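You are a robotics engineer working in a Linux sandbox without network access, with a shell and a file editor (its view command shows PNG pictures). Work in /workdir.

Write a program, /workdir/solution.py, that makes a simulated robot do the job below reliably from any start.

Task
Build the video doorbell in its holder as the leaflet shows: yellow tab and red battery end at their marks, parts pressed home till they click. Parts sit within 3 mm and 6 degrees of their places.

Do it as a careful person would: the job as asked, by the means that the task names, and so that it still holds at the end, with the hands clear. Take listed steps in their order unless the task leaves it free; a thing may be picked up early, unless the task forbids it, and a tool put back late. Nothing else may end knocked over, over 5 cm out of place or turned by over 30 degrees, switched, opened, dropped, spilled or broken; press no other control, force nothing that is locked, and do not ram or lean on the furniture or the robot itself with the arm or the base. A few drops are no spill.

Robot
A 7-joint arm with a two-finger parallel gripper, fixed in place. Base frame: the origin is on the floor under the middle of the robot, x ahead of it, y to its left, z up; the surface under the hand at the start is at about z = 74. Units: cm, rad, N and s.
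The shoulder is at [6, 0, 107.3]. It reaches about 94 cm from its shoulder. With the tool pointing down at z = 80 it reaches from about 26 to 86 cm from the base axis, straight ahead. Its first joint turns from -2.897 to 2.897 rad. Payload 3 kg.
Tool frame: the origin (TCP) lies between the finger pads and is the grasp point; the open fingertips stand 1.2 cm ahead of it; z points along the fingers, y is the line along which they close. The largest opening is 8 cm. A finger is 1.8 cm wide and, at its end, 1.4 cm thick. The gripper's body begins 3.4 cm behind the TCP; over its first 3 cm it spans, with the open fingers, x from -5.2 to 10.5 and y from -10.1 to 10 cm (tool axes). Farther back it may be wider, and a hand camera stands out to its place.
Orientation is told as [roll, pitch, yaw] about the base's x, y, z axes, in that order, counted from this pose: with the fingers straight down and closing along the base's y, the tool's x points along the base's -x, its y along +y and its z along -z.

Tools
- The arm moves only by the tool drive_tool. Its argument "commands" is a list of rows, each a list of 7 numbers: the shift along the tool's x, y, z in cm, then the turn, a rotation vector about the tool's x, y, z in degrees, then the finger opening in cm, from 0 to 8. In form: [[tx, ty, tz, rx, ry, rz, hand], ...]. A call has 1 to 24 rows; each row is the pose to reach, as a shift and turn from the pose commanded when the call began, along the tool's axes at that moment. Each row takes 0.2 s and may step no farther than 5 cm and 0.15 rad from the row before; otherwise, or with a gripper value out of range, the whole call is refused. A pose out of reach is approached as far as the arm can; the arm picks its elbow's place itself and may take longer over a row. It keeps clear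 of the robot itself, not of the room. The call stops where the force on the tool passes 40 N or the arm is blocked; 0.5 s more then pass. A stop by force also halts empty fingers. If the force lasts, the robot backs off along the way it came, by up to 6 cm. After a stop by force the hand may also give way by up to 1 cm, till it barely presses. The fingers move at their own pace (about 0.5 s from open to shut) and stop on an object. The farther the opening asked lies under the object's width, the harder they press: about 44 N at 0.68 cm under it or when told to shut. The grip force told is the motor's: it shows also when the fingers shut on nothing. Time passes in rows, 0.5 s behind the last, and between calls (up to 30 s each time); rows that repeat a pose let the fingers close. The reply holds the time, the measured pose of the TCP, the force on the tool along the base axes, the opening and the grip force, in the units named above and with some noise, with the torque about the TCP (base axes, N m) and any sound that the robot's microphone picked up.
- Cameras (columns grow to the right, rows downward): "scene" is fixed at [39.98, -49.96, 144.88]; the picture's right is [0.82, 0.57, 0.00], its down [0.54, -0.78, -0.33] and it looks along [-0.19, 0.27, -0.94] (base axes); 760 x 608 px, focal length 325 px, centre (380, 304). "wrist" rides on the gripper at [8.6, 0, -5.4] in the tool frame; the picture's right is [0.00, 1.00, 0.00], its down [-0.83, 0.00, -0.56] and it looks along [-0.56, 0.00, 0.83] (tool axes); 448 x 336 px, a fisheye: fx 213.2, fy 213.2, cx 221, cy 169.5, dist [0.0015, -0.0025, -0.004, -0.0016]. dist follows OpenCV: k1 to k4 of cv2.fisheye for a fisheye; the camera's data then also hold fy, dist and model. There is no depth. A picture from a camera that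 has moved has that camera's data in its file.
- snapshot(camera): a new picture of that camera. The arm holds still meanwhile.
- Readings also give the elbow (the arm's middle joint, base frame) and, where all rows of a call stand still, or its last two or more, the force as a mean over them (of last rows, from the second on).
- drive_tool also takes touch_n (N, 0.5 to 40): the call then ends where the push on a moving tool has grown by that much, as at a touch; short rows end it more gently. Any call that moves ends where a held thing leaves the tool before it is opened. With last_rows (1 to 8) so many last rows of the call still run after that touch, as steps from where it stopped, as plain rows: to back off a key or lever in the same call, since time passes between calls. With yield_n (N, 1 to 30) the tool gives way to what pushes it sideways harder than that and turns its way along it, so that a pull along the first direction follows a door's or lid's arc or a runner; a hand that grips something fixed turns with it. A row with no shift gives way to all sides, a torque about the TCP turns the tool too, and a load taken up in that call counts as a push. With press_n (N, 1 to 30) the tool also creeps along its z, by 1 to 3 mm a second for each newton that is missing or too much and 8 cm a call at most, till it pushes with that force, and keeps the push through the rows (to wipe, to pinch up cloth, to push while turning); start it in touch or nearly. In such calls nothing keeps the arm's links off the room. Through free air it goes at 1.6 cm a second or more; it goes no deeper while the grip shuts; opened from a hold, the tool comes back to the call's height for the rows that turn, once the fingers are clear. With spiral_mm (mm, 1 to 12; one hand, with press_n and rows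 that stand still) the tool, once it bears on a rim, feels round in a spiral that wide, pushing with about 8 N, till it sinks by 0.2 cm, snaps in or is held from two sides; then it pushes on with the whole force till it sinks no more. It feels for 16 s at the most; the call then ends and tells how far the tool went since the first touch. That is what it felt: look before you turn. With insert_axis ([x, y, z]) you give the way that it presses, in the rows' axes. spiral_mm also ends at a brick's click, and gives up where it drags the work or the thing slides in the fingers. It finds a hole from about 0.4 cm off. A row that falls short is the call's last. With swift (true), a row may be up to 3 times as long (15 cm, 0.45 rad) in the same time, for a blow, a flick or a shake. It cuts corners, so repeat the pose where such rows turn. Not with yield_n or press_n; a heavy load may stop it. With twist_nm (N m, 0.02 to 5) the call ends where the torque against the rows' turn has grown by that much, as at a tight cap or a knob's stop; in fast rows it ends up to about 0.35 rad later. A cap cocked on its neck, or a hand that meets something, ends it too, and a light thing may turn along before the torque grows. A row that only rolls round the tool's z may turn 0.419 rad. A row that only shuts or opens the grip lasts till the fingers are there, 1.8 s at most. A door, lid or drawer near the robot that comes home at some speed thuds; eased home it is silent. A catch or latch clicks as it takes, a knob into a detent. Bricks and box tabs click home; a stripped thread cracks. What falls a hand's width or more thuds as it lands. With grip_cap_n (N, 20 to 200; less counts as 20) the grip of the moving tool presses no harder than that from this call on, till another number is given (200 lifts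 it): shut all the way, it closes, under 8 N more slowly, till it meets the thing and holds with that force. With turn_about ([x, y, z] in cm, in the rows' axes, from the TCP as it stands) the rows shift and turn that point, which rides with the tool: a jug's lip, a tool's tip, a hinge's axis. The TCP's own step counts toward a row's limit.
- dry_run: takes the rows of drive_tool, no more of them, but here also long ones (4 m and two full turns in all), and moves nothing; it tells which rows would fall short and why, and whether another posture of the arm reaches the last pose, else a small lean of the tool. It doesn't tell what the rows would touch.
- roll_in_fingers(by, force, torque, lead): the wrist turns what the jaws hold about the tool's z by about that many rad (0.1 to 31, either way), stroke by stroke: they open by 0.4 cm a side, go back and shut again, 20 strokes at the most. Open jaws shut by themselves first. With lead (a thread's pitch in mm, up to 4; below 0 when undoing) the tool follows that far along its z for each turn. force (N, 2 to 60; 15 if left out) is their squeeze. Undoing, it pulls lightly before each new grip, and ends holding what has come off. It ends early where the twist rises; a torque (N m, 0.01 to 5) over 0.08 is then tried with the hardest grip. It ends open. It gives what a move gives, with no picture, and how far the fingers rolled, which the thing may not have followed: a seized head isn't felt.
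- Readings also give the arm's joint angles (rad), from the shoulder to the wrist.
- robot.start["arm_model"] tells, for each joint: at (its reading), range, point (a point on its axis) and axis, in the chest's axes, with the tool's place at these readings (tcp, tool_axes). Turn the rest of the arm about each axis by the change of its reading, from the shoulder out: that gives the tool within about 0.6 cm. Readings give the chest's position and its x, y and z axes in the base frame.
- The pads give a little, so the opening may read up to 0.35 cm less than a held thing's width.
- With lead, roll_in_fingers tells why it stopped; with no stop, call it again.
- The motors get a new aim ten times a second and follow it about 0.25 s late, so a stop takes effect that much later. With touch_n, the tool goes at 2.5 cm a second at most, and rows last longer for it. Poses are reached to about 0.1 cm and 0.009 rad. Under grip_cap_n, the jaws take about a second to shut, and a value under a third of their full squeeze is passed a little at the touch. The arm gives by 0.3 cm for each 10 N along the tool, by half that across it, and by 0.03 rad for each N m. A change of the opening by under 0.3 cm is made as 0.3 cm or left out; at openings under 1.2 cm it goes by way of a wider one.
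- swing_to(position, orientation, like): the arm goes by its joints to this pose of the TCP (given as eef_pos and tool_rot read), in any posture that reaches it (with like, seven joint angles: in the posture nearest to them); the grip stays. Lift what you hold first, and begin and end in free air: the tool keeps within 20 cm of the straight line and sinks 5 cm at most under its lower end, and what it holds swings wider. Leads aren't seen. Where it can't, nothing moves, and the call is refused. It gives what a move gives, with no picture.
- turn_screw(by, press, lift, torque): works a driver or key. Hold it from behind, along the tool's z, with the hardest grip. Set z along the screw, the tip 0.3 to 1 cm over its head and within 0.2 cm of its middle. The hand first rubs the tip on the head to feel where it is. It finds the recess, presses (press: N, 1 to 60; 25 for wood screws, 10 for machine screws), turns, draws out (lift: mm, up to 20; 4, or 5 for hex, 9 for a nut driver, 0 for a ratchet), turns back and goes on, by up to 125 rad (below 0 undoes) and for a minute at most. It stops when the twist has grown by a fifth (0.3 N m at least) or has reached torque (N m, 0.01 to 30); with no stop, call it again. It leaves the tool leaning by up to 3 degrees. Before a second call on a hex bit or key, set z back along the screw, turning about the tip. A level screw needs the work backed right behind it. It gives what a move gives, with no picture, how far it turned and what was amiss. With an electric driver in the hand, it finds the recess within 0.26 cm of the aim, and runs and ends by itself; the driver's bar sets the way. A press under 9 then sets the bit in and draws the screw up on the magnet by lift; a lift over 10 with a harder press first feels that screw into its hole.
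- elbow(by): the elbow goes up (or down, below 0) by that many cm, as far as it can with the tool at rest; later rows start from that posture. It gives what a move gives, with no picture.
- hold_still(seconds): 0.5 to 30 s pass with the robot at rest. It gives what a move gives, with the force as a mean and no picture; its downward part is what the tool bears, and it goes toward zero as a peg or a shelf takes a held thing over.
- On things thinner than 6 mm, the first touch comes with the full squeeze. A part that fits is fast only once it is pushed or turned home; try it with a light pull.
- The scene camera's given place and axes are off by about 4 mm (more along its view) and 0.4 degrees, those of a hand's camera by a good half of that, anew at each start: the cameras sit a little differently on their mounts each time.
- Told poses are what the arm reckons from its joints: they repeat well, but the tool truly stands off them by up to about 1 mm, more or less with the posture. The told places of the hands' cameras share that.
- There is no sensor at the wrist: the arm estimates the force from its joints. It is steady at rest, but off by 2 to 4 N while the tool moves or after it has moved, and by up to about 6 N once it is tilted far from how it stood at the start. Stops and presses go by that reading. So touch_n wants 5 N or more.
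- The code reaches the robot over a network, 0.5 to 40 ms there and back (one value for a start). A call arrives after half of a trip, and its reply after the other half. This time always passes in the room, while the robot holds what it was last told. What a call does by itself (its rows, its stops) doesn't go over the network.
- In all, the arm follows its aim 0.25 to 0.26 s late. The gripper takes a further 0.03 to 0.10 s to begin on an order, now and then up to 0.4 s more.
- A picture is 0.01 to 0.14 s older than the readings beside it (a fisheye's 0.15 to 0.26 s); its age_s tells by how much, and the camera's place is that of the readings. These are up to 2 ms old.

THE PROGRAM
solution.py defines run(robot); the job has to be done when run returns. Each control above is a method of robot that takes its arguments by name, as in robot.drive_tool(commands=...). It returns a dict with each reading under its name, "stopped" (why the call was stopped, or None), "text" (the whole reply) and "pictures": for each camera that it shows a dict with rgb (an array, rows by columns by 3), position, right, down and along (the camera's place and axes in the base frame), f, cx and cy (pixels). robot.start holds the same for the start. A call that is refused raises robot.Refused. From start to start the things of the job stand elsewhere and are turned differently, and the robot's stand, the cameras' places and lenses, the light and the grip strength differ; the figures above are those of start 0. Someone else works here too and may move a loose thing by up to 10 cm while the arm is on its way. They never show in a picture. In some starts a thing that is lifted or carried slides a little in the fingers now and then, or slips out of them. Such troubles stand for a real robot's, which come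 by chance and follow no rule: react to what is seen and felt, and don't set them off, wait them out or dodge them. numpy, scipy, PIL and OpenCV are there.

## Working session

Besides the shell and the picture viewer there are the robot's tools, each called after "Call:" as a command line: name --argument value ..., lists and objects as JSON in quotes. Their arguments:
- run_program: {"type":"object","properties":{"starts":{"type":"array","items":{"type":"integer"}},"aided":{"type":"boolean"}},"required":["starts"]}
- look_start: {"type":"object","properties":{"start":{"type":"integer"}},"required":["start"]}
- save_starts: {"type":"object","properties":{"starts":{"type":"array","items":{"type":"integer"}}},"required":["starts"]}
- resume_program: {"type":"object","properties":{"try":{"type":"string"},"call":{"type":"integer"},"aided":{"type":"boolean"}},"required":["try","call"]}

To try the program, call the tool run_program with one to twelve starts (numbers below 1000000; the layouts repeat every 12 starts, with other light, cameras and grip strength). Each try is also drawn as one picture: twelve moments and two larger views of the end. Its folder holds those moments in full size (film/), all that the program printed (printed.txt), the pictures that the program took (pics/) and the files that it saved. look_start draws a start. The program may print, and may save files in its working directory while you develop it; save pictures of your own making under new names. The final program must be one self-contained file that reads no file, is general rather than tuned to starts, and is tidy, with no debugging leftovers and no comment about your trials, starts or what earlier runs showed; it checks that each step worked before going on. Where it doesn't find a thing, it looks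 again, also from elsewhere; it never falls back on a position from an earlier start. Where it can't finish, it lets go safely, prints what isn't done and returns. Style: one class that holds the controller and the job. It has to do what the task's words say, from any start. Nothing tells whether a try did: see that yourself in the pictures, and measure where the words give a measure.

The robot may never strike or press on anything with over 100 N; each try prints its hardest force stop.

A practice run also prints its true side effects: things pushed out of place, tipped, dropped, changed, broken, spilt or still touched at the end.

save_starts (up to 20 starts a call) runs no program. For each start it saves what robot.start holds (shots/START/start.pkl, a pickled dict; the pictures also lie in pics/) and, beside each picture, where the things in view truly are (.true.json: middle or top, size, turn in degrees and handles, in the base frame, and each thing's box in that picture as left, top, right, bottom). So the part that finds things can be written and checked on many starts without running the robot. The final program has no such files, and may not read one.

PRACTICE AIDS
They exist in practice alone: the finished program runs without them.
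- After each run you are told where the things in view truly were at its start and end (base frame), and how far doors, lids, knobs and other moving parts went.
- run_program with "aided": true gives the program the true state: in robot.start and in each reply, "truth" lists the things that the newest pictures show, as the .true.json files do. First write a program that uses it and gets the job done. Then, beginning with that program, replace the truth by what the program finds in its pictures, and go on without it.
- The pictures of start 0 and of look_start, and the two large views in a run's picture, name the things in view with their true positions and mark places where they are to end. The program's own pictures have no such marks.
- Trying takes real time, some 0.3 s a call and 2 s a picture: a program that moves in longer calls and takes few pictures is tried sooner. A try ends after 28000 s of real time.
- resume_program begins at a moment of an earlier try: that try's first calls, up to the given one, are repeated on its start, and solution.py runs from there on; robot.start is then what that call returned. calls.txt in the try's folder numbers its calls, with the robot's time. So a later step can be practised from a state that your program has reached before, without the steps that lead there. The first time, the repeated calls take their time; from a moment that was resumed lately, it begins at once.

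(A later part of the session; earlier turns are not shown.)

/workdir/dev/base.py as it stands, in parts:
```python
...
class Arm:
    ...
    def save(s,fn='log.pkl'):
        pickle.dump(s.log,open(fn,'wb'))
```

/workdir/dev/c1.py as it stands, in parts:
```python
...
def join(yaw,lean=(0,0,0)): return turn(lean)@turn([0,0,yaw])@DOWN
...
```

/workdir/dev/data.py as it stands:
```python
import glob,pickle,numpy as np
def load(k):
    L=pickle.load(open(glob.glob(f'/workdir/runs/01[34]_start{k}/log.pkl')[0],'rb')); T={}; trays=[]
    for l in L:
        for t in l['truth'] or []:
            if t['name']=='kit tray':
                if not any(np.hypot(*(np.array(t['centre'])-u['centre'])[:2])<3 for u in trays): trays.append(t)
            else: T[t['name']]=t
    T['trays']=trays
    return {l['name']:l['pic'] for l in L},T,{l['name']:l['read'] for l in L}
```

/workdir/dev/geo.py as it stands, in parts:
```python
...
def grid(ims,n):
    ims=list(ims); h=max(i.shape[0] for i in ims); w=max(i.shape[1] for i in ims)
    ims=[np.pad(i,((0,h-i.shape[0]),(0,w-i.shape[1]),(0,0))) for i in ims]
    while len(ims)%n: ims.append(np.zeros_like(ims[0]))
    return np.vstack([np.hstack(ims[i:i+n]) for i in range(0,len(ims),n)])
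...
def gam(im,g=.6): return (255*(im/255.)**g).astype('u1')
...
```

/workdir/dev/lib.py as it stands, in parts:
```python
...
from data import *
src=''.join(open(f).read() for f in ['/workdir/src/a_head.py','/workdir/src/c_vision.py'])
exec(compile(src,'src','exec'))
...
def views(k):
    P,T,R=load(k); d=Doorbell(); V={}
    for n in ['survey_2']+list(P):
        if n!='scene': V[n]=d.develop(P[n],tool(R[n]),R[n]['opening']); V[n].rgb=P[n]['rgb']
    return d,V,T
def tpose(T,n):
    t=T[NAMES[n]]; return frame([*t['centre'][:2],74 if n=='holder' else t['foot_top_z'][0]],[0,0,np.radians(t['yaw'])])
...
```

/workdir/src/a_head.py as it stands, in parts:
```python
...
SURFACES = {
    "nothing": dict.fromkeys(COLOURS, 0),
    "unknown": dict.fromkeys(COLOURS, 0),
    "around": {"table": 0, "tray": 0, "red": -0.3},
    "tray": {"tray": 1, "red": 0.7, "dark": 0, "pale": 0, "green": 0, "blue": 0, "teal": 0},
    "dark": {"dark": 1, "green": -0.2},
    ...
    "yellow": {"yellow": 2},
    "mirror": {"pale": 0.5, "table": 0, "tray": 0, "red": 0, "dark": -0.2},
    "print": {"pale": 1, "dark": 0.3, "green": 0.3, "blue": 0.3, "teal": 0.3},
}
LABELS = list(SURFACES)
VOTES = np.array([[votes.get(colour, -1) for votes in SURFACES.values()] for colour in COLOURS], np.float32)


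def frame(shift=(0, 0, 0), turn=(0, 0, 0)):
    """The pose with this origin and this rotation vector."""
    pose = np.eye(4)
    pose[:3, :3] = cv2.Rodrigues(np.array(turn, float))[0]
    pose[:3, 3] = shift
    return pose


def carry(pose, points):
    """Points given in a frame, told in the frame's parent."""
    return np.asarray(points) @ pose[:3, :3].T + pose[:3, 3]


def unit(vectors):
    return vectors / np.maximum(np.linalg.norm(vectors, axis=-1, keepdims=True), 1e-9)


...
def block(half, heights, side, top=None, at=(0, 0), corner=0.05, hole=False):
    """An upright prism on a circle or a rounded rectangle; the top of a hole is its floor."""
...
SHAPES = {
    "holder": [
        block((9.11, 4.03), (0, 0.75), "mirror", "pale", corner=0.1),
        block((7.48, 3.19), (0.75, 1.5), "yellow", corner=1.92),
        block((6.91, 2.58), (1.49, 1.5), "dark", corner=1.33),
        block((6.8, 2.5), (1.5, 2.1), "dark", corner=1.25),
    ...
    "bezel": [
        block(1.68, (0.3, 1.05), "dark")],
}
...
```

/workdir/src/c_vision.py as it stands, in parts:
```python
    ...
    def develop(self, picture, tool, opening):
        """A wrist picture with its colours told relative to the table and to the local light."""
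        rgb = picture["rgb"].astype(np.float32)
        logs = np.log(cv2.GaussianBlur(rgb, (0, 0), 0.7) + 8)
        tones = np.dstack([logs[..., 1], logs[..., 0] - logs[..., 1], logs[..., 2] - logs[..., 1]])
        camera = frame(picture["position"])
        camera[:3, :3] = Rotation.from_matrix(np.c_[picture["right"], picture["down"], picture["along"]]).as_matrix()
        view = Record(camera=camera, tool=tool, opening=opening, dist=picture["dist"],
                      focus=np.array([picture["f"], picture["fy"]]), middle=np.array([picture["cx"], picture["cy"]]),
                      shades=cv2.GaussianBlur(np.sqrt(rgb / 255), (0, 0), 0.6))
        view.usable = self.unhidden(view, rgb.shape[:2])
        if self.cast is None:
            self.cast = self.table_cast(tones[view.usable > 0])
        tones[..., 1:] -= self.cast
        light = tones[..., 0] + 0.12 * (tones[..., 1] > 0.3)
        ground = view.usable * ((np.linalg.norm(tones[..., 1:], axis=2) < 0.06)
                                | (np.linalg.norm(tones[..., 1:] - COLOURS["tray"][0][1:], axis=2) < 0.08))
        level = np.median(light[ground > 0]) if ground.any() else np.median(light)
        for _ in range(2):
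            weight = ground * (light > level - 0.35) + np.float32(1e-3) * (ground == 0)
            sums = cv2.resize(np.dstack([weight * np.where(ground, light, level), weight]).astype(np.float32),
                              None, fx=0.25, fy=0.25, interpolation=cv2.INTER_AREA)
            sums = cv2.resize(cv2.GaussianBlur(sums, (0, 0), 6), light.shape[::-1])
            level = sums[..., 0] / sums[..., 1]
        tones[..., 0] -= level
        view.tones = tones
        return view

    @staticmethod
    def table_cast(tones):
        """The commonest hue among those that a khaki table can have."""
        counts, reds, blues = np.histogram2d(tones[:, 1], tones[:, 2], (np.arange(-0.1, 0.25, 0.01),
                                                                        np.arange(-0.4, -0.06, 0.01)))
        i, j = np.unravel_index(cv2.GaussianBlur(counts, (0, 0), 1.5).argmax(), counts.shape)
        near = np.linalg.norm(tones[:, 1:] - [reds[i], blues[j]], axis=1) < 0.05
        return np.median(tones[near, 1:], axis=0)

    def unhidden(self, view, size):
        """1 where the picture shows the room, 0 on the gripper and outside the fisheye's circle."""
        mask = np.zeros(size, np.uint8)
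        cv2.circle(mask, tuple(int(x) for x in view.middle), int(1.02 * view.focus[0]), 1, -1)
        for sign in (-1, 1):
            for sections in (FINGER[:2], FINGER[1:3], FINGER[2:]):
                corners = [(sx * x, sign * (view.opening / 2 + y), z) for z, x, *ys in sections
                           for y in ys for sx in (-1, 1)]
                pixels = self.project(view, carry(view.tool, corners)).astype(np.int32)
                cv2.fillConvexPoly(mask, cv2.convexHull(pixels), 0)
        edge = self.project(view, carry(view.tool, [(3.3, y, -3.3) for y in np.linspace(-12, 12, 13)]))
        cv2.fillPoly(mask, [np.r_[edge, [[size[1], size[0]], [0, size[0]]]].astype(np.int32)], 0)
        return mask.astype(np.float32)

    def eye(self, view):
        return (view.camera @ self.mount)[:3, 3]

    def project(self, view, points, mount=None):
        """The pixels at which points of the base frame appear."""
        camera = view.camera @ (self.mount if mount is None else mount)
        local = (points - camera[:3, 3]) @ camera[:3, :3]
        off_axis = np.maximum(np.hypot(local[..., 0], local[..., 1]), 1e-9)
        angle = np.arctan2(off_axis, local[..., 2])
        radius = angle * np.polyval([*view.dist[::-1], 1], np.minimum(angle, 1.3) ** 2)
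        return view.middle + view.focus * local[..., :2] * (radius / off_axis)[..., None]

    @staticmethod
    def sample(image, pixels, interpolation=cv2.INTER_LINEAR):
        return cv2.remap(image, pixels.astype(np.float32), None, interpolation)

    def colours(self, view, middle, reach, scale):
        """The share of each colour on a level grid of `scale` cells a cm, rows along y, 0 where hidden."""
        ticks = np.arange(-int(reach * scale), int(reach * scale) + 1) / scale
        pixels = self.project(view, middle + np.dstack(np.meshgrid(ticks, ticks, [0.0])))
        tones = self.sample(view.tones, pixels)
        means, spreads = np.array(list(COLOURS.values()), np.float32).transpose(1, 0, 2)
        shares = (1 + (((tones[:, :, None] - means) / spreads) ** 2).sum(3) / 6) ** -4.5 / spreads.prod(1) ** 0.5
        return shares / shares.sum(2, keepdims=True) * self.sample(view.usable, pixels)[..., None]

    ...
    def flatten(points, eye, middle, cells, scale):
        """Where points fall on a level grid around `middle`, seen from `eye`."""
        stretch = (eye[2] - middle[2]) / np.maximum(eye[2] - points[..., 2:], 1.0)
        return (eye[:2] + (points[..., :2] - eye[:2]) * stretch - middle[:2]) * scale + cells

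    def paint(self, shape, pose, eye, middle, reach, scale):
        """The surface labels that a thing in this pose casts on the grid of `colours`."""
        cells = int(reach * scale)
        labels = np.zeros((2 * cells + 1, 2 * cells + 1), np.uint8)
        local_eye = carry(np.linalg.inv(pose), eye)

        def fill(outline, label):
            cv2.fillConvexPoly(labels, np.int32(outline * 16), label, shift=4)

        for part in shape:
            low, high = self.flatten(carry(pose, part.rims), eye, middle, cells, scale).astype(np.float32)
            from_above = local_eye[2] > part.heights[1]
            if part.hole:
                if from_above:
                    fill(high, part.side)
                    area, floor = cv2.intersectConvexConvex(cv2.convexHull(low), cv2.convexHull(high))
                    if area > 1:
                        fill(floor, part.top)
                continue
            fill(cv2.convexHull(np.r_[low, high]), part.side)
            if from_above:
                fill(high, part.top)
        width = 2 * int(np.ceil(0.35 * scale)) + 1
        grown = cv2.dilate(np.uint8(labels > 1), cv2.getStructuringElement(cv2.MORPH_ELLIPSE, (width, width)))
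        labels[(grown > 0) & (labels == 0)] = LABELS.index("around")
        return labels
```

View /workdir/v/a.png

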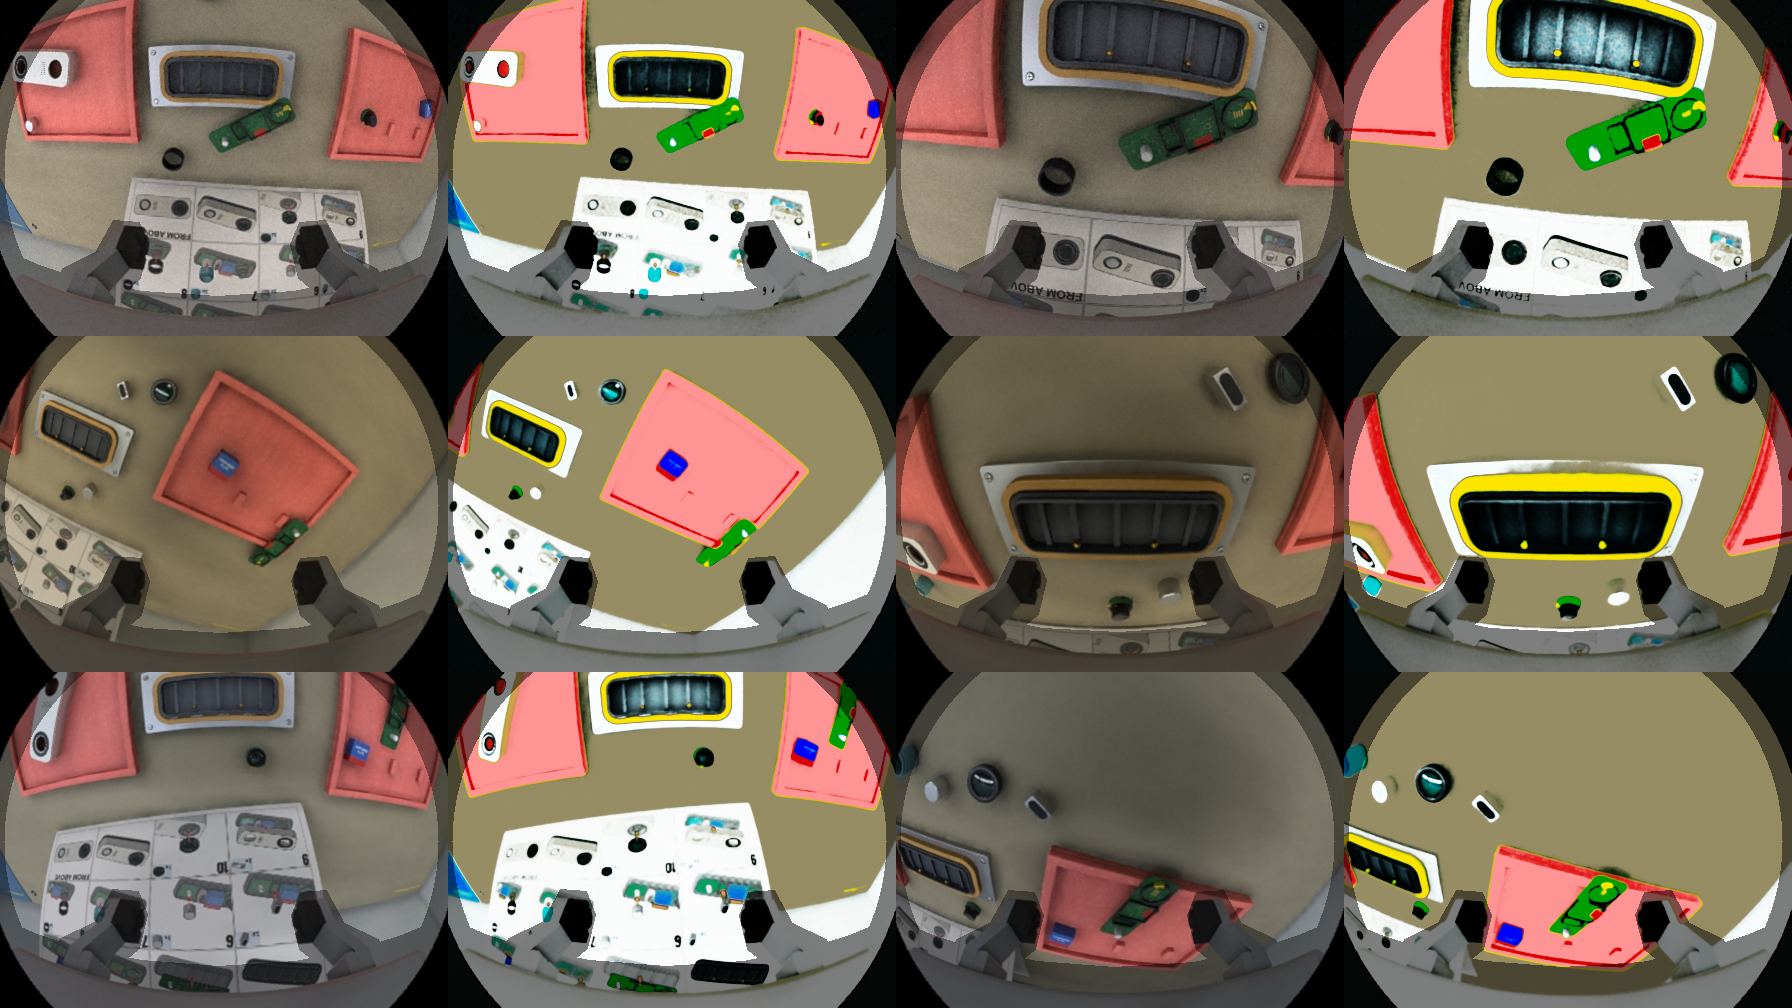

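```bash
cd /workdir/src; python - <<'E'
s=open('c_vision.py').read()
s=s.replace("int(1.02 * view.focus[0])","int(1.07 * view.focus[0])")
s=s.replace("shades=cv2.GaussianBlur(np.sqrt(rgb / 255), (0, 0), 0.6))","rgb=cv2.GaussianBlur(rgb, (0, 0), 0.6))")
old=s[s.index("    def colours(self"):s.index("        tones = self.sample(view.tones")]
s=s.replace(old,'''    def grid(self, view, middle, reach, scale):
        """The pixels of a level square grid with `scale` cells a cm; its rows follow y."""
        ticks = np.arange(-int(reach * scale), int(reach * scale) + 1) / scale
        return self.project(view, middle + np.dstack(np.meshgrid(ticks, ticks, [0.0])))

    def colours(self, view, middle, reach, scale):
        """The share of each colour in the cells of a grid, 0 where they are hidden."""
        pixels = self.grid(view, middle, reach, scale)
''')
s=s.replace("on the grid of `colours`","on a grid")
s+='''
    @staticmethod
    def span(shape):
        """The middle of a shape in its own frame, and the reach of a grid that holds its picture."""
        points = np.vstack([part.rims.reshape(-1, 3) for part in shape])
        height = points[:, 2].max()
        return np.array([0, 0, height / 2]), 1.08 * np.hypot(points[:, 0], points[:, 1]).max() + 0.8 * height + 0.4

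    def match(self, shape, views, poses, slack, scale, tilting=False):
        """The pose, shifted level by up to `slack`, that the colours favour, and how well it agrees (up to 1)."""
        core, reach = self.span(shape)
        middle = carry(poses[0], core)
        margin = int(slack * scale)
        wide = (int(reach * scale) + margin + 0.5) / scale
        shares = [self.colours(view, middle, wide, scale) for view in views]
        votes = [np.ascontiguousarray((share @ VOTES).transpose(2, 0, 1)) for share in shares]

        def rate(pose):
            total, masks = np.zeros((2 * margin + 1, 2 * margin + 1), np.float32), []
            for view, vote in zip(views, votes):
                labels = self.paint(shape, pose, self.eye(view), middle, reach, scale)
                masks.append(labels >= SOLID)
                for label in np.flatnonzero(np.bincount(labels.ravel())[2:]) + 2:
                    total += cv2.matchTemplate(vote[label], np.float32(labels == label), cv2.TM_CCORR)
            _, score, _, cell = cv2.minMaxLoc(total)
            return score, pose, cell, masks

        best = max(map(rate, poses), key=lambda rated: rated[0])
        radius = reach - 1.6 * core[2]
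        for step in (0.6, 0.3, 0.15) if tilting else ():
            for _ in range(4):
                pose, angle = best[1], min(step / radius, step / 2)
                changes = [frame((0, 0, sign * step)) @ pose for sign in (-1, 1)]
                changes += [pose @ frame(core, turn) @ frame(-core) for turn in angle * np.r_[np.eye(3), -np.eye(3)]]
                best = max([best, *map(rate, changes)], key=lambda rated: rated[0])
                if best[1] is pose:
                    break
        score, pose, (i, j), masks = best
        seen = sum(share[j:j + len(mask), i:i + len(mask)][mask].sum() for share, mask in zip(shares, masks))
        whole = np.mean([mask.sum() for mask in masks])
        return Record(pose=frame(((i - margin) / scale, (j - margin) / scale, 0)) @ pose,
                      agreement=score / max(seen, 0.6 * whole, 1), area=score / max(seen, 1) * whole / scale ** 2)

    def borders(self, shape, pose, view):
        """Points and tangents (own frame) of the colour borders that a view should show, and the colour steps."""
        eye = self.eye(view)
        local_eye = carry(np.linalg.inv(pose), eye)
        points, tangents, owners = [], [], []
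        for part in shape:
            facing = ((local_eye - part.rims[0]) * part.normals).sum(1) * (-1 if part.hole else 1) > 0
            along = np.cross([0, 0, 1.0], part.normals)
            tall = np.ptp(part.heights) > 0.1
            pieces = [(part.rims[0], along, (facing & tall) | (local_eye[2] < part.heights[0])),
                      (part.rims[1], along, facing | (local_eye[2] > part.heights[1]))]
            if np.ptp(part.heights) > 0.5 and not part.hole:
                pieces += [(part.rims[0] + share * (part.rims[1] - part.rims[0]), 0 * along + [0, 0, 1],
                            facing != np.roll(facing, 1)) for share in (0.2, 0.4, 0.6, 0.8)]
            for rim, tangent, visible in pieces:
                points.append(rim[visible])
                tangents.append(tangent[visible])
                owners.append(np.tile([part.side, part.top], (visible.sum(), 1)))
        points, tangents, owners = np.vstack(points), np.vstack(tangents), np.vstack(owners)

        core, reach = self.span(shape)
        middle, scale = carry(pose, core), min(24, 210 / reach)
        labels = self.paint(shape, pose, eye, middle, reach, scale)
        cells, ahead = (self.flatten(carry(pose, x), eye, middle, len(labels) // 2, scale)
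                        for x in (points, points + 0.01 * tangents))
        across = unit(ahead - cells)[:, ::-1] * [1, -1]
        sides = np.stack([self.sample(labels, (cells + sign * 1.8 * across)[None], cv2.INTER_NEAREST)[0]
                          for sign in (1, -1)], axis=1)
        keep = (sides[:, 0] != sides[:, 1]) & (sides.max(1) >= SOLID) & (sides[:, :, None] == owners[:, None]).any((1, 2))

        pixels = self.grid(view, middle, reach, scale / 3)
        labels = cv2.resize(labels, pixels.shape[:2], interpolation=cv2.INTER_NEAREST_EXACT)
        rgb, usable = self.sample(view.rgb, pixels), self.sample(view.usable, pixels) > 0.99
        tints = np.full((len(LABELS), 3), np.nan)
        for label in np.unique(labels[usable & (labels >= SOLID)]):
            tints[label] = np.median(rgb[usable & (labels == label)], axis=0)
        return points[keep], tangents[keep], tints[sides[keep]]

    def trace(self, shape, pose, view, radius):
        """Finds a shape's borders within `radius` pixels: own points, pixels found, normals and weights."""
        points, tangents, tints = self.borders(shape, pose, view)
        pixels = self.project(view, carry(pose, points))
        along = unit(self.project(view, carry(pose, points + 0.01 * tangents)) - pixels)
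        normals = along[:, ::-1] * [1, -1]
        steps = np.arange(-radius - 1.5, radius + 1.6, 0.5)
        lines = pixels[:, None] + steps[:, None] * normals[:, None]
        shown = self.sample(view.usable, lines).min(1) > 0.99 if len(points) else []
        if not np.any(shown):
            return np.zeros((0, 3)), np.zeros((0, 2)), np.zeros((0, 2)), np.zeros(0)
        points, pixels, along, normals, lines, tints = (x[shown] for x in (points, pixels, along, normals, lines, tints))
        profiles = np.mean([self.sample(view.rgb, lines + side * along[:, None], cv2.INTER_CUBIC)
                            for side in (-1, 0, 1)], axis=0)
        tints = np.where(np.isnan(tints), profiles[:, [0, -1]], tints)
        change = tints[:, 1] - tints[:, 0]
        slopes = np.einsum("nsc,nc->ns", profiles[:, 2:] - profiles[:, :-2], unit(change))
        inner = slopes[:, 1:-1]
        peaks = inner * (inner >= slopes[:, 2:]) * (inner >= slopes[:, :-2]) * np.exp(-0.5 * (steps[2:-2] / radius) ** 2)
        rows, k = np.arange(len(points)), peaks.argmax(1)
        before, top, after = slopes[rows, k], slopes[rows, k + 1], slopes[rows, k + 2]
        offsets = steps[k + 2] + 0.25 * np.clip((before - after) / np.minimum(before - 2 * top + after, -1e-6), -1, 1)
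        weights = (peaks.max(1) > 0) * np.clip((top - 1.5) / 10, 0, 1)
        return points, pixels + offsets[:, None] * normals, normals, weights

    def refine(self, shape, views, pose, spread, radii=(3, 2, 1.5, 1.5), calibrate=False):
        """Fits a pose, and if asked the camera's mount, to the borders in the views.

        `spread` tells how far the given pose may be off along and about its own axes.
        Returns the pose and the share of the borders that were found where it puts them.
        """
        spread = np.r_[spread, [0.3] * 3 + [0.01] * 3] if calibrate else np.array(spread)
        state, mount = np.zeros(len(spread)), self.mount

        def unpack(x):
            return pose @ frame(x[:3], x[3:6]), mount @ frame(x[6:9], x[9:]) if calibrate else mount

        def misses(x):
            trial, trial_mount = unpack(x)
            return np.concatenate([((self.project(view, carry(trial, points), trial_mount) - found) * normals).sum(1)
                                   for view, (points, found, normals, _) in zip(views, traces)])

        for radius in radii:
            traces = [self.trace(shape, unpack(state)[0], view, radius) for view in views]
            trust = np.concatenate([trace[3] for trace in traces])
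            miss = misses(state)
            slope = np.column_stack([(misses(state + 1e-4 * axis) - miss) / 1e-4 for axis in np.eye(len(state))])
            for _ in range(4):
                weights = trust / (1 + (miss / (0.3 * radius)) ** 2)
                step = np.linalg.solve(slope.T * weights @ slope + np.diag(spread ** -2.0),
                                       -slope.T @ (weights * miss) - state / spread ** 2)
                state, miss = state + step, miss + slope @ step
            self.mount = unpack(state)[1]
        return unpack(state)[0], np.sum((trust > 0) & (np.abs(miss) < 1)) / max(len(miss), 10)
'''
open('c_vision.py','w').write(s)
s=open('a_head.py').read()
s=s.replace('''    "tray": {"tray": 1''','''    "mirror": {"pale": 0.5, "table": 0, "tray": 0, "red": 0, "yellow": 0, "dark": -0.2},
    "glass": {"dark": 1, "teal": 0.5, "green": 0.3, "pale": 0},
    "tray": {"tray": 1''')
s=s.replace('''    "mirror": {"pale": 0.5, "table": 0, "tray": 0, "red": 0, "dark": -0.2},\n''','')
s=s.replace('"red": -0.3}','"red": -0.3, "yellow": -0.3}')
s=s.replace('LABELS = list(SURFACES)\n','LABELS = list(SURFACES)\nSOLID = LABELS.index("tray")                    # from here on a surface has one steady colour\n')
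s=s.replace('''        block(1.68, (0.3, 1.05), "dark")]''','''        block(1.68, (0.3, 1.05), "dark"),
        block(1.2, (1.05, 1.06), "glass")]''')
open('a_head.py','w').write(s)
E
cd ../dev; sed -i 's/V\[n\].rgb=P/V[n].raw=P/' lib.py; cat >> lib.py <<'E'
def show(d,shape,pose,v,half=None,n=220):
    core,reach=d.span(shape); half=half or reach*.8; c=carry(pose,core); o=d.eye(v); D=np.linalg.norm(c-o); z=(c-o)/D
    r=unit(v.camera[:3,0]-z*(z@v.camera[:3,0])); dn=np.cross(z,r)
    a,b=np.meshgrid(np.linspace(-half,half,n),np.linspace(-half,half,n))
    im=gam(d.sample(v.raw,d.project(v,c+a[...,None]*r+b[...,None]*dn),cv2.INTER_CUBIC),.65).copy()
    pts,found,nor,w=d.trace(shape,pose,v,1.5)
    if len(pts):
      miss=((d.project(v,carry(pose,pts))-found)*nor).sum(1)
      q=carry(pose,pts)-o; q*=D/(q@z)[:,None]
      for a,b,m,ww in zip(q@r,q@dn,miss,w): cv2.circle(im,(int((half+a)/2/half*(n-1)*16),int((half+b)/2/half*(n-1)*16)),10,(0,255,0) if ww>0 and abs(m)<.7 else (255,0,255),-1,cv2.LINE_AA,4)
    return im
def calib(d,V,T):
    H=[V[f'holder_{i}'] for i in range(7)]
    p,s=d.refine(SHAPES['holder'],H,tpose(T,'holder'),[1,1,.5,.01,.01,.1],radii=(8,6,4,3,2,1.5,1.5),calibrate=True)
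    return p,s
E
cat > t1.py <<'E'
from lib import *
ims=[]
for k in range(12,24):
    d,V,T=views(k); t=time.time()
    p,s=calib(d,V,T); e=np.linalg.inv(tpose(T,'holder'))@p
    print(k,np.round(e[:3,3],2),np.round(Rotation.from_matrix(e[:3,:3]).as_rotvec(),3),round(s,2),np.round(d.mount[:3,3],2),np.round(Rotation.from_matrix(d.mount[:3,:3]).as_rotvec(),3),round(time.time()-t,1))
    if k in(12,18): ims+=[show(d,SHAPES['holder'],p,V[f'holder_{i}'],10,560) for i in (0,2,3)]
save('../v/a.png',grid(ims,3))
E
python t1.py
```

```text
12 [ 0.1   0.04 -0.02] [ 0.002  0.003 -0.004] 0.75 [0.14 0.11 0.09] [ 0.002  0.001 -0.005] 0.3
13 [-0.07 -0.05  0.01] [ 0.001 -0.001 -0.004] 0.76 [-0.02  0.27  0.17] [ 0.003 -0.002  0.006] 0.3
14 [0.09 0.03 0.08] [-0.001  0.001 -0.001] 0.76 [0.03 0.24 0.2 ] [-0.001  0.001  0.003] 0.3
15 [-0.18  0.11  0.05] [ 0.006 -0.002 -0.006] 0.76 [-0.07  0.05  0.06] [-0.003 -0.005 -0.001] 0.3
16 [-0.13 -0.07 -0.  ] [ 0.004  0.005 -0.004] 0.73 [0.19 0.04 0.14] [-0.002 -0.003  0.002] 0.3
17 [ 0.07 -0.11 -0.23] [-0.    -0.004  0.002] 0.74 [ 0.14 -0.21 -0.21] [-0.001  0.008  0.001] 0.3
18 [-0.07 -0.06  0.01] [ 0.01   0.003 -0.005] 0.74 [-0.01  0.02 -0.01] [ 0.003 -0.002  0.006] 0.3
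19 [0.13 0.04 0.31] [ 0.002 -0.005 -0.006] 0.75 [0.07 0.03 0.14] [ 0.     0.002 -0.   ] 0.3
20 [-0.09  0.09  0.1 ] [ 0.003  0.    -0.003] 0.77 [ 0.21 -0.06  0.01] [-0.    -0.     0.004] 0.3
21 [-0.15 -0.05 -0.17] [ 0.004  0.003 -0.006] 0.77 [ 0.12  0.06 -0.11] [-0.    -0.004  0.01 ] 0.3
22 [-0.07  0.13 -0.28] [ 0.003 -0.003  0.   ] 0.75 [ 0.1   0.01 -0.1 ] [-0.002  0.001 -0.002] 0.3
23 [-0.2  -0.05 -0.18] [ 0.006 -0.001 -0.001] 0.78 [ 0.27 -0.06 -0.11] [-0.     0.004  0.002] 0.3
```

View /workdir/v/a.png

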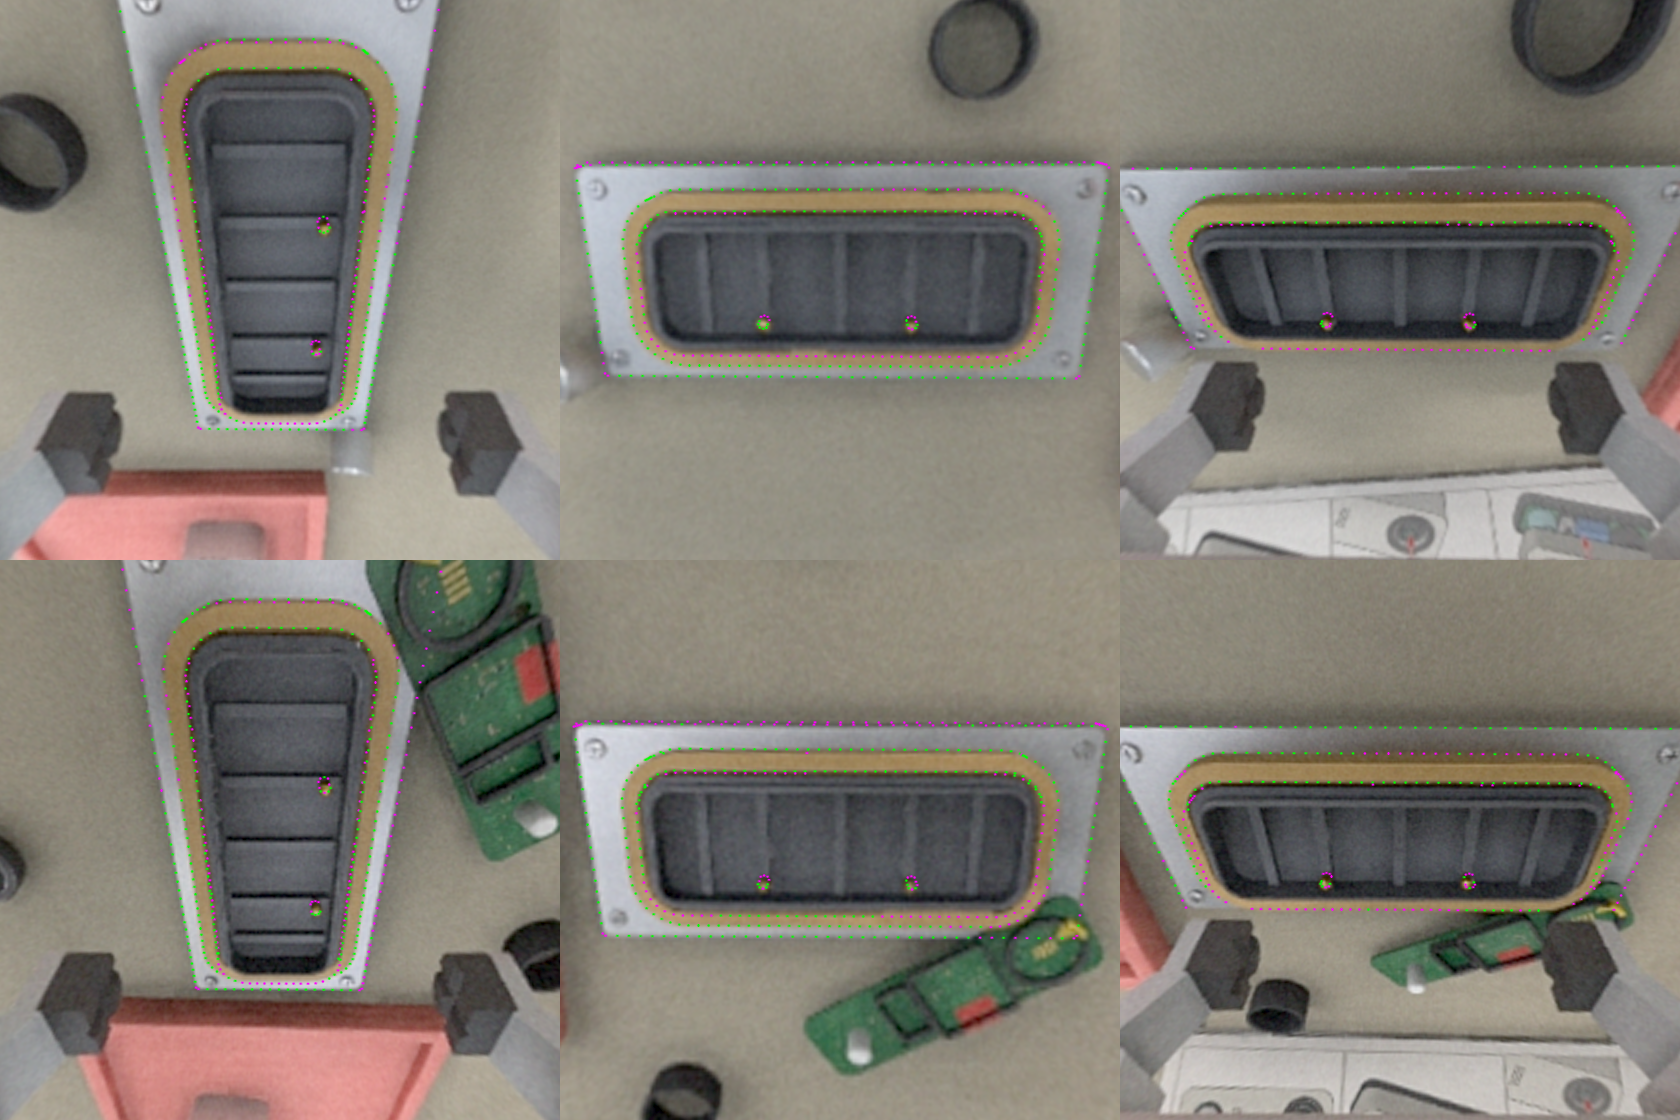

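```bash
cd /workdir/dev; cat >> lib.py <<'E'
def calib(d,V,T):
    H=[V[f'holder_{i}'] for i in range(7)]
    return d.refine(SHAPES['holder'],H,tpose(T,'holder'),[1,1,.003,.003,.003,.1],radii=(8,6,4,3,2,1.5,1.5),calibrate=True)
def dims(name,cases,spread,calibrate=False,damp=.25,radius=2.5):
    """cases: (d,views,pose). Linear regression of the block dimensions."""
    shape=SHAPES[name]; nb=len(shape); K=7; H=np.eye(nb*K)/damp**2; g=np.zeros(nb*K); cnt=np.zeros(nb); allm=[]
    allp=np.vstack([b.rims.reshape(-1,3) for b in shape]); who=np.concatenate([[(i,k,j) for k in (0,1) for j in range(len(b.normals))] for i,b in enumerate(shape)])
    for d,vs,pose in cases:
        Js=[];Ds=[];ms=[];ws=[]
        for v in vs:
            pts,found,nor,w=d.trace(shape,pose,v,radius)
            if not len(pts): continue
            f=lambda P,M=pose,mo=None:((d.project(v,carry(M,P),mo)-found)*nor).sum(1)
            m=f(pts); G=np.stack([(f(pts+1e-4*e)-m)/1e-4 for e in np.eye(3)],1)
            J=[(f(pts,pose@frame(1e-4*e[:3],1e-4*e[3:]))-m)/1e-4 for e in np.eye(6)]
            if calibrate: J+=[(f(pts,pose,d.mount@frame(1e-4*e[:3],1e-4*e[3:]))-m)/1e-4 for e in np.eye(6)]
            D=np.zeros((len(pts),nb*K)); dist=np.linalg.norm((pts[:,None]-allp)*[30,30,1],axis=2)
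            for r,(i,k,j) in enumerate(who[dist.argmin(1)]):
                b=shape[i]; n=b.normals[j]; s=np.sign(np.round(pts[r,:2]-b.at,6)); o=i*K; cnt[i]+=w[r]>0
                if b.half[0]==b.half[1]==b.corner: D[r,o]=G[r]@n
                else:
                    D[r,o]=G[r,0]*s[0]*(abs(n[0])>1e-6); D[r,o+1]=G[r,1]*s[1]*(abs(n[1])>1e-6)
                    if min(abs(n[:2]))>1e-6: D[r,o+2]=G[r,:2]@(n[:2]-s)
                if dist[r].min()<1e-6: D[r,o+3+k]=G[r,2]
                if np.any(b.at): D[r,o+5:o+7]=G[r,:2]
            Js.append(np.array(J).T);Ds.append(D);ms.append(m);ws.append(w/(1+(m/.8)**2)); allm.append(m[w>0])
        J,D,m,w=map(np.concatenate,(Js,Ds,ms,ws)); sp=np.r_[spread,[.3]*3+[.01]*3] if calibrate else np.array(spread)
        A=np.linalg.inv(J.T*w@J+np.diag(sp**-2.)); B=D.T*w@J
        H+=D.T*w@D-B@A@B.T; g+=D.T@(w*m)-B@A@(J.T@(w*m))
    x=-np.linalg.solve(H,g).reshape(nb,K); sd=np.sqrt(np.diag(np.linalg.inv(H))).reshape(nb,K)
    print(name,'median miss',np.round(np.median(np.abs(np.concatenate(allm))),2))
    for b,dx,s,c in zip(shape,x,sd,cnt):
        cur=np.r_[b.half,b.corner,b.heights,b.at]
        print('  ',LABELS[b.side],int(c),' '.join(f'{n}={a:.2f}{e:+.2f}' for n,a,e,q in zip(['hx','hy','r','z0','z1','x','y'],cur,dx,s) if q<.05))
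E
cat > t1.py <<'E'
from lib import *
import lib
SHAPES['holder'][3]=block((6.5,2.25),(1.5,2.1),'dark',corner=1.0)
SHAPES['holder'][0]=block((9.11,4.03),(0,.75),'mirror','pale',corner=.2)
C=[]
for k in range(12,24):
    d,V,T=views(k)
    p,s=calib(d,V,T); e=np.linalg.inv(tpose(T,'holder'))@p
    print(k,np.round(e[:3,3],2),np.round(Rotation.from_matrix(e[:3,:3]).as_rotvec(),3),round(s,2),np.round(d.mount[:3,3],2),np.round(Rotation.from_matrix(d.mount[:3,:3]).as_rotvec(),3))
    C.append((d,[V[f'holder_{i}'] for i in range(7)],p))
dims('holder',C,[1,1,.003,.003,.003,.1],True)
ims=[]
for d,vs,p in C[:2]:
  for v in (vs[3],vs[0]):
    ims.append(show(d,SHAPES['holder'][:0]+SHAPES['holder'],p,v,9,800))
save('../v/a.png',grid([i[200:560] if j%2==0 else i[40:400] for j,i in enumerate(ims)],2))
E
python t1.py
```

```text
12 [ 0.09  0.04 -0.  ] [ 0.001  0.003 -0.004] 0.79 [0.11 0.14 0.06] [ 0.004  0.003 -0.005]
13 [-0.07 -0.04 -0.  ] [ 0.001  0.001 -0.006] 0.82 [-0.04  0.29  0.17] [ 0.005 -0.002  0.008]
14 [0.09 0.04 0.  ] [ 0.     0.001 -0.002] 0.8 [0.03 0.23 0.26] [0.001 0.001 0.003]
15 [-0.18  0.11  0.  ] [ 0.003 -0.001 -0.007] 0.78 [-0.14  0.07  0.11] [ 0.001 -0.002 -0.   ]
16 [-0.13 -0.06  0.  ] [ 0.002  0.003 -0.005] 0.76 [0.2  0.08 0.15] [ 0.002 -0.003  0.002]
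17 [ 0.08 -0.1  -0.  ] [ 0.    -0.003  0.003] 0.77 [ 0.08 -0.04 -0.38] [ 0.002  0.011 -0.   ]
18 [-0.07 -0.06 -0.  ] [ 0.005  0.003 -0.004] 0.76 [-0.05  0.05 -0.01] [0.006 0.    0.006]
19 [0.13 0.04 0.  ] [ 0.002 -0.003 -0.005] 0.76 [ 0.05 -0.12  0.39] [ 0.002  0.003 -0.001]
20 [-0.09  0.09  0.  ] [ 0.002  0.001 -0.002] 0.79 [ 0.17 -0.09  0.09] [0.002 0.001 0.004]
21 [-0.15 -0.04 -0.  ] [ 0.002  0.002 -0.004] 0.78 [ 0.11  0.18 -0.25] [ 0.002 -0.003  0.008]
22 [-0.07  0.13 -0.  ] [ 0.002 -0.002 -0.002] 0.79 [ 0.13  0.19 -0.33] [ 0.    -0.001 -0.001]
23 [-0.2  -0.05 -0.  ] [ 0.003  0.    -0.001] 0.78 [ 0.26  0.06 -0.27] [0.001 0.005 0.002]
holder median miss 0.51
   mirror 9763 hx=9.11-0.02 hy=4.03-0.02
   yellow 10018 hx=7.48+0.05 hy=3.19+0.05 r=1.92+0.06
   dark 7833 hx=6.91+0.01 hy=2.58+0.06 r=1.33+0.05
   dark 2549 hx=6.50+0.33 hy=2.25+0.29 r=1.00+0.36
   yellow 797 hx=0.17-0.02 x=-2.55+0.04 y=1.37+0.03
   yellow 797 hx=0.17-0.04 x=2.70+0.01 y=1.37+0.02
```

View /workdir/v/a.png

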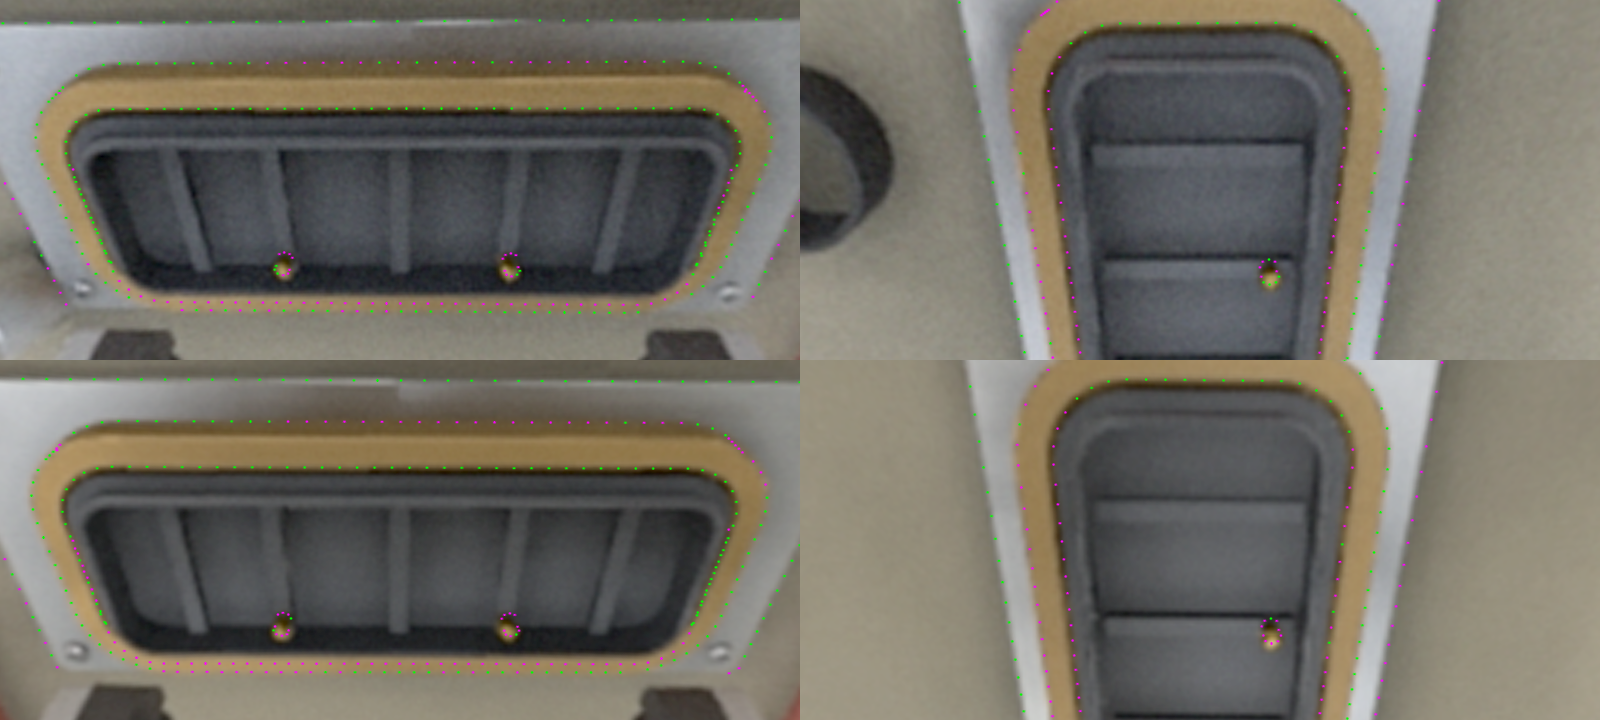

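```bash
cd /workdir/dev; sed -i 's/def dims(name,cases,spread,calibrate=False,damp=.25,radius=2.5):/def dims(name,cases,spread,calibrate=False,damp=.25,radius=2.5,fixed=()):/; s/    allp=np.vstack(\[b.rims/    for i,j in fixed: H[i*K+j,i*K+j]=1e9\n    allp=np.vstack([b.rims/' lib.py
cat > t1.py <<'E'
from lib import *
SHAPES['holder'][:]=[
        block((9.09, 4.01), (0, 0.75), "unknown", "pale", corner=0.2),
        block((7.52, 3.23), (0.75, 1.5), "unknown","yellow", corner=1.98),
        block((6.92, 2.63), (1.49, 1.5), "dark", corner=1.38),
        block((6.4, 2.1), (1.5, 2.1), "dark","glass", corner=.9),
        block((6.25, 1.95), (1.0, 2.1), "dark", corner=.75,hole=True),
        block(0.15, (1.89, 1.9), "yellow", at=(-2.5, 1.4)),
        block(0.15, (1.89, 1.9), "yellow", at=(2.7, 1.4))]
C=[]
for k in range(12,24):
    d,V,T=views(k)
    p,s=calib(d,V,T); e=np.linalg.inv(tpose(T,'holder'))@p
    if k<15: print(k,np.round(e[:3,3],2),np.round(Rotation.from_matrix(e[:3,:3]).as_rotvec(),3),round(s,2),np.round(d.mount[:3,3],2),np.round(Rotation.from_matrix(d.mount[:3,:3]).as_rotvec(),3))
    C.append((d,[V[f'holder_{i}'] for i in range(7)],p))
dims('holder',C,[1,1,.003,.003,.003,.1],True,fixed=[(1,4)],radius=3)
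ims=[]
for d,vs,p in C[:2]:
  for v in (vs[3],vs[0]):
    ims.append(show(d,SHAPES['holder'],p,v,9,800))
save('../v/a.png',grid([i[200:560] if j%2==0 else i[0:360] for j,i in enumerate(ims)],2))
E
python t1.py
```

```text
12 [ 0.09  0.03 -0.  ] [ 0.     0.002 -0.001] 0.78 [0.11 0.1  0.03] [ 0.002  0.003 -0.007]
13 [-0.07 -0.05 -0.  ] [-0.001  0.    -0.008] 0.77 [0.02 0.27 0.13] [ 0.004 -0.005  0.008]
14 [0.09 0.03 0.  ] [-0.003  0.002 -0.002] 0.74 [0.02 0.19 0.22] [-0.001  0.001  0.004]
holder median miss 0.45
   unknown 9560 hx=9.09+0.00 hy=4.01+0.00 z1=0.75-0.01
   unknown 11276 hx=7.52+0.02 hy=3.23+0.02 r=1.98+0.01 z0=0.75+0.05 z1=1.50-0.00
   dark 8178 hx=6.92+0.01 hy=2.63+0.01 r=1.38+0.01 z1=1.50+0.08
   dark 8880 hx=6.40-0.01 hy=2.10-0.04 r=0.90+0.03 z1=2.10-0.01
   dark 8634 hx=6.25+0.04 hy=1.95+0.06 r=0.75-0.00 z1=2.10-0.01
   yellow 334 hx=0.15-0.01 z1=1.90+0.05 x=-2.50+0.02 y=1.40+0.00
   yellow 335 hx=0.15-0.01 z1=1.90+0.05 x=2.70+0.00 y=1.40+0.00
```

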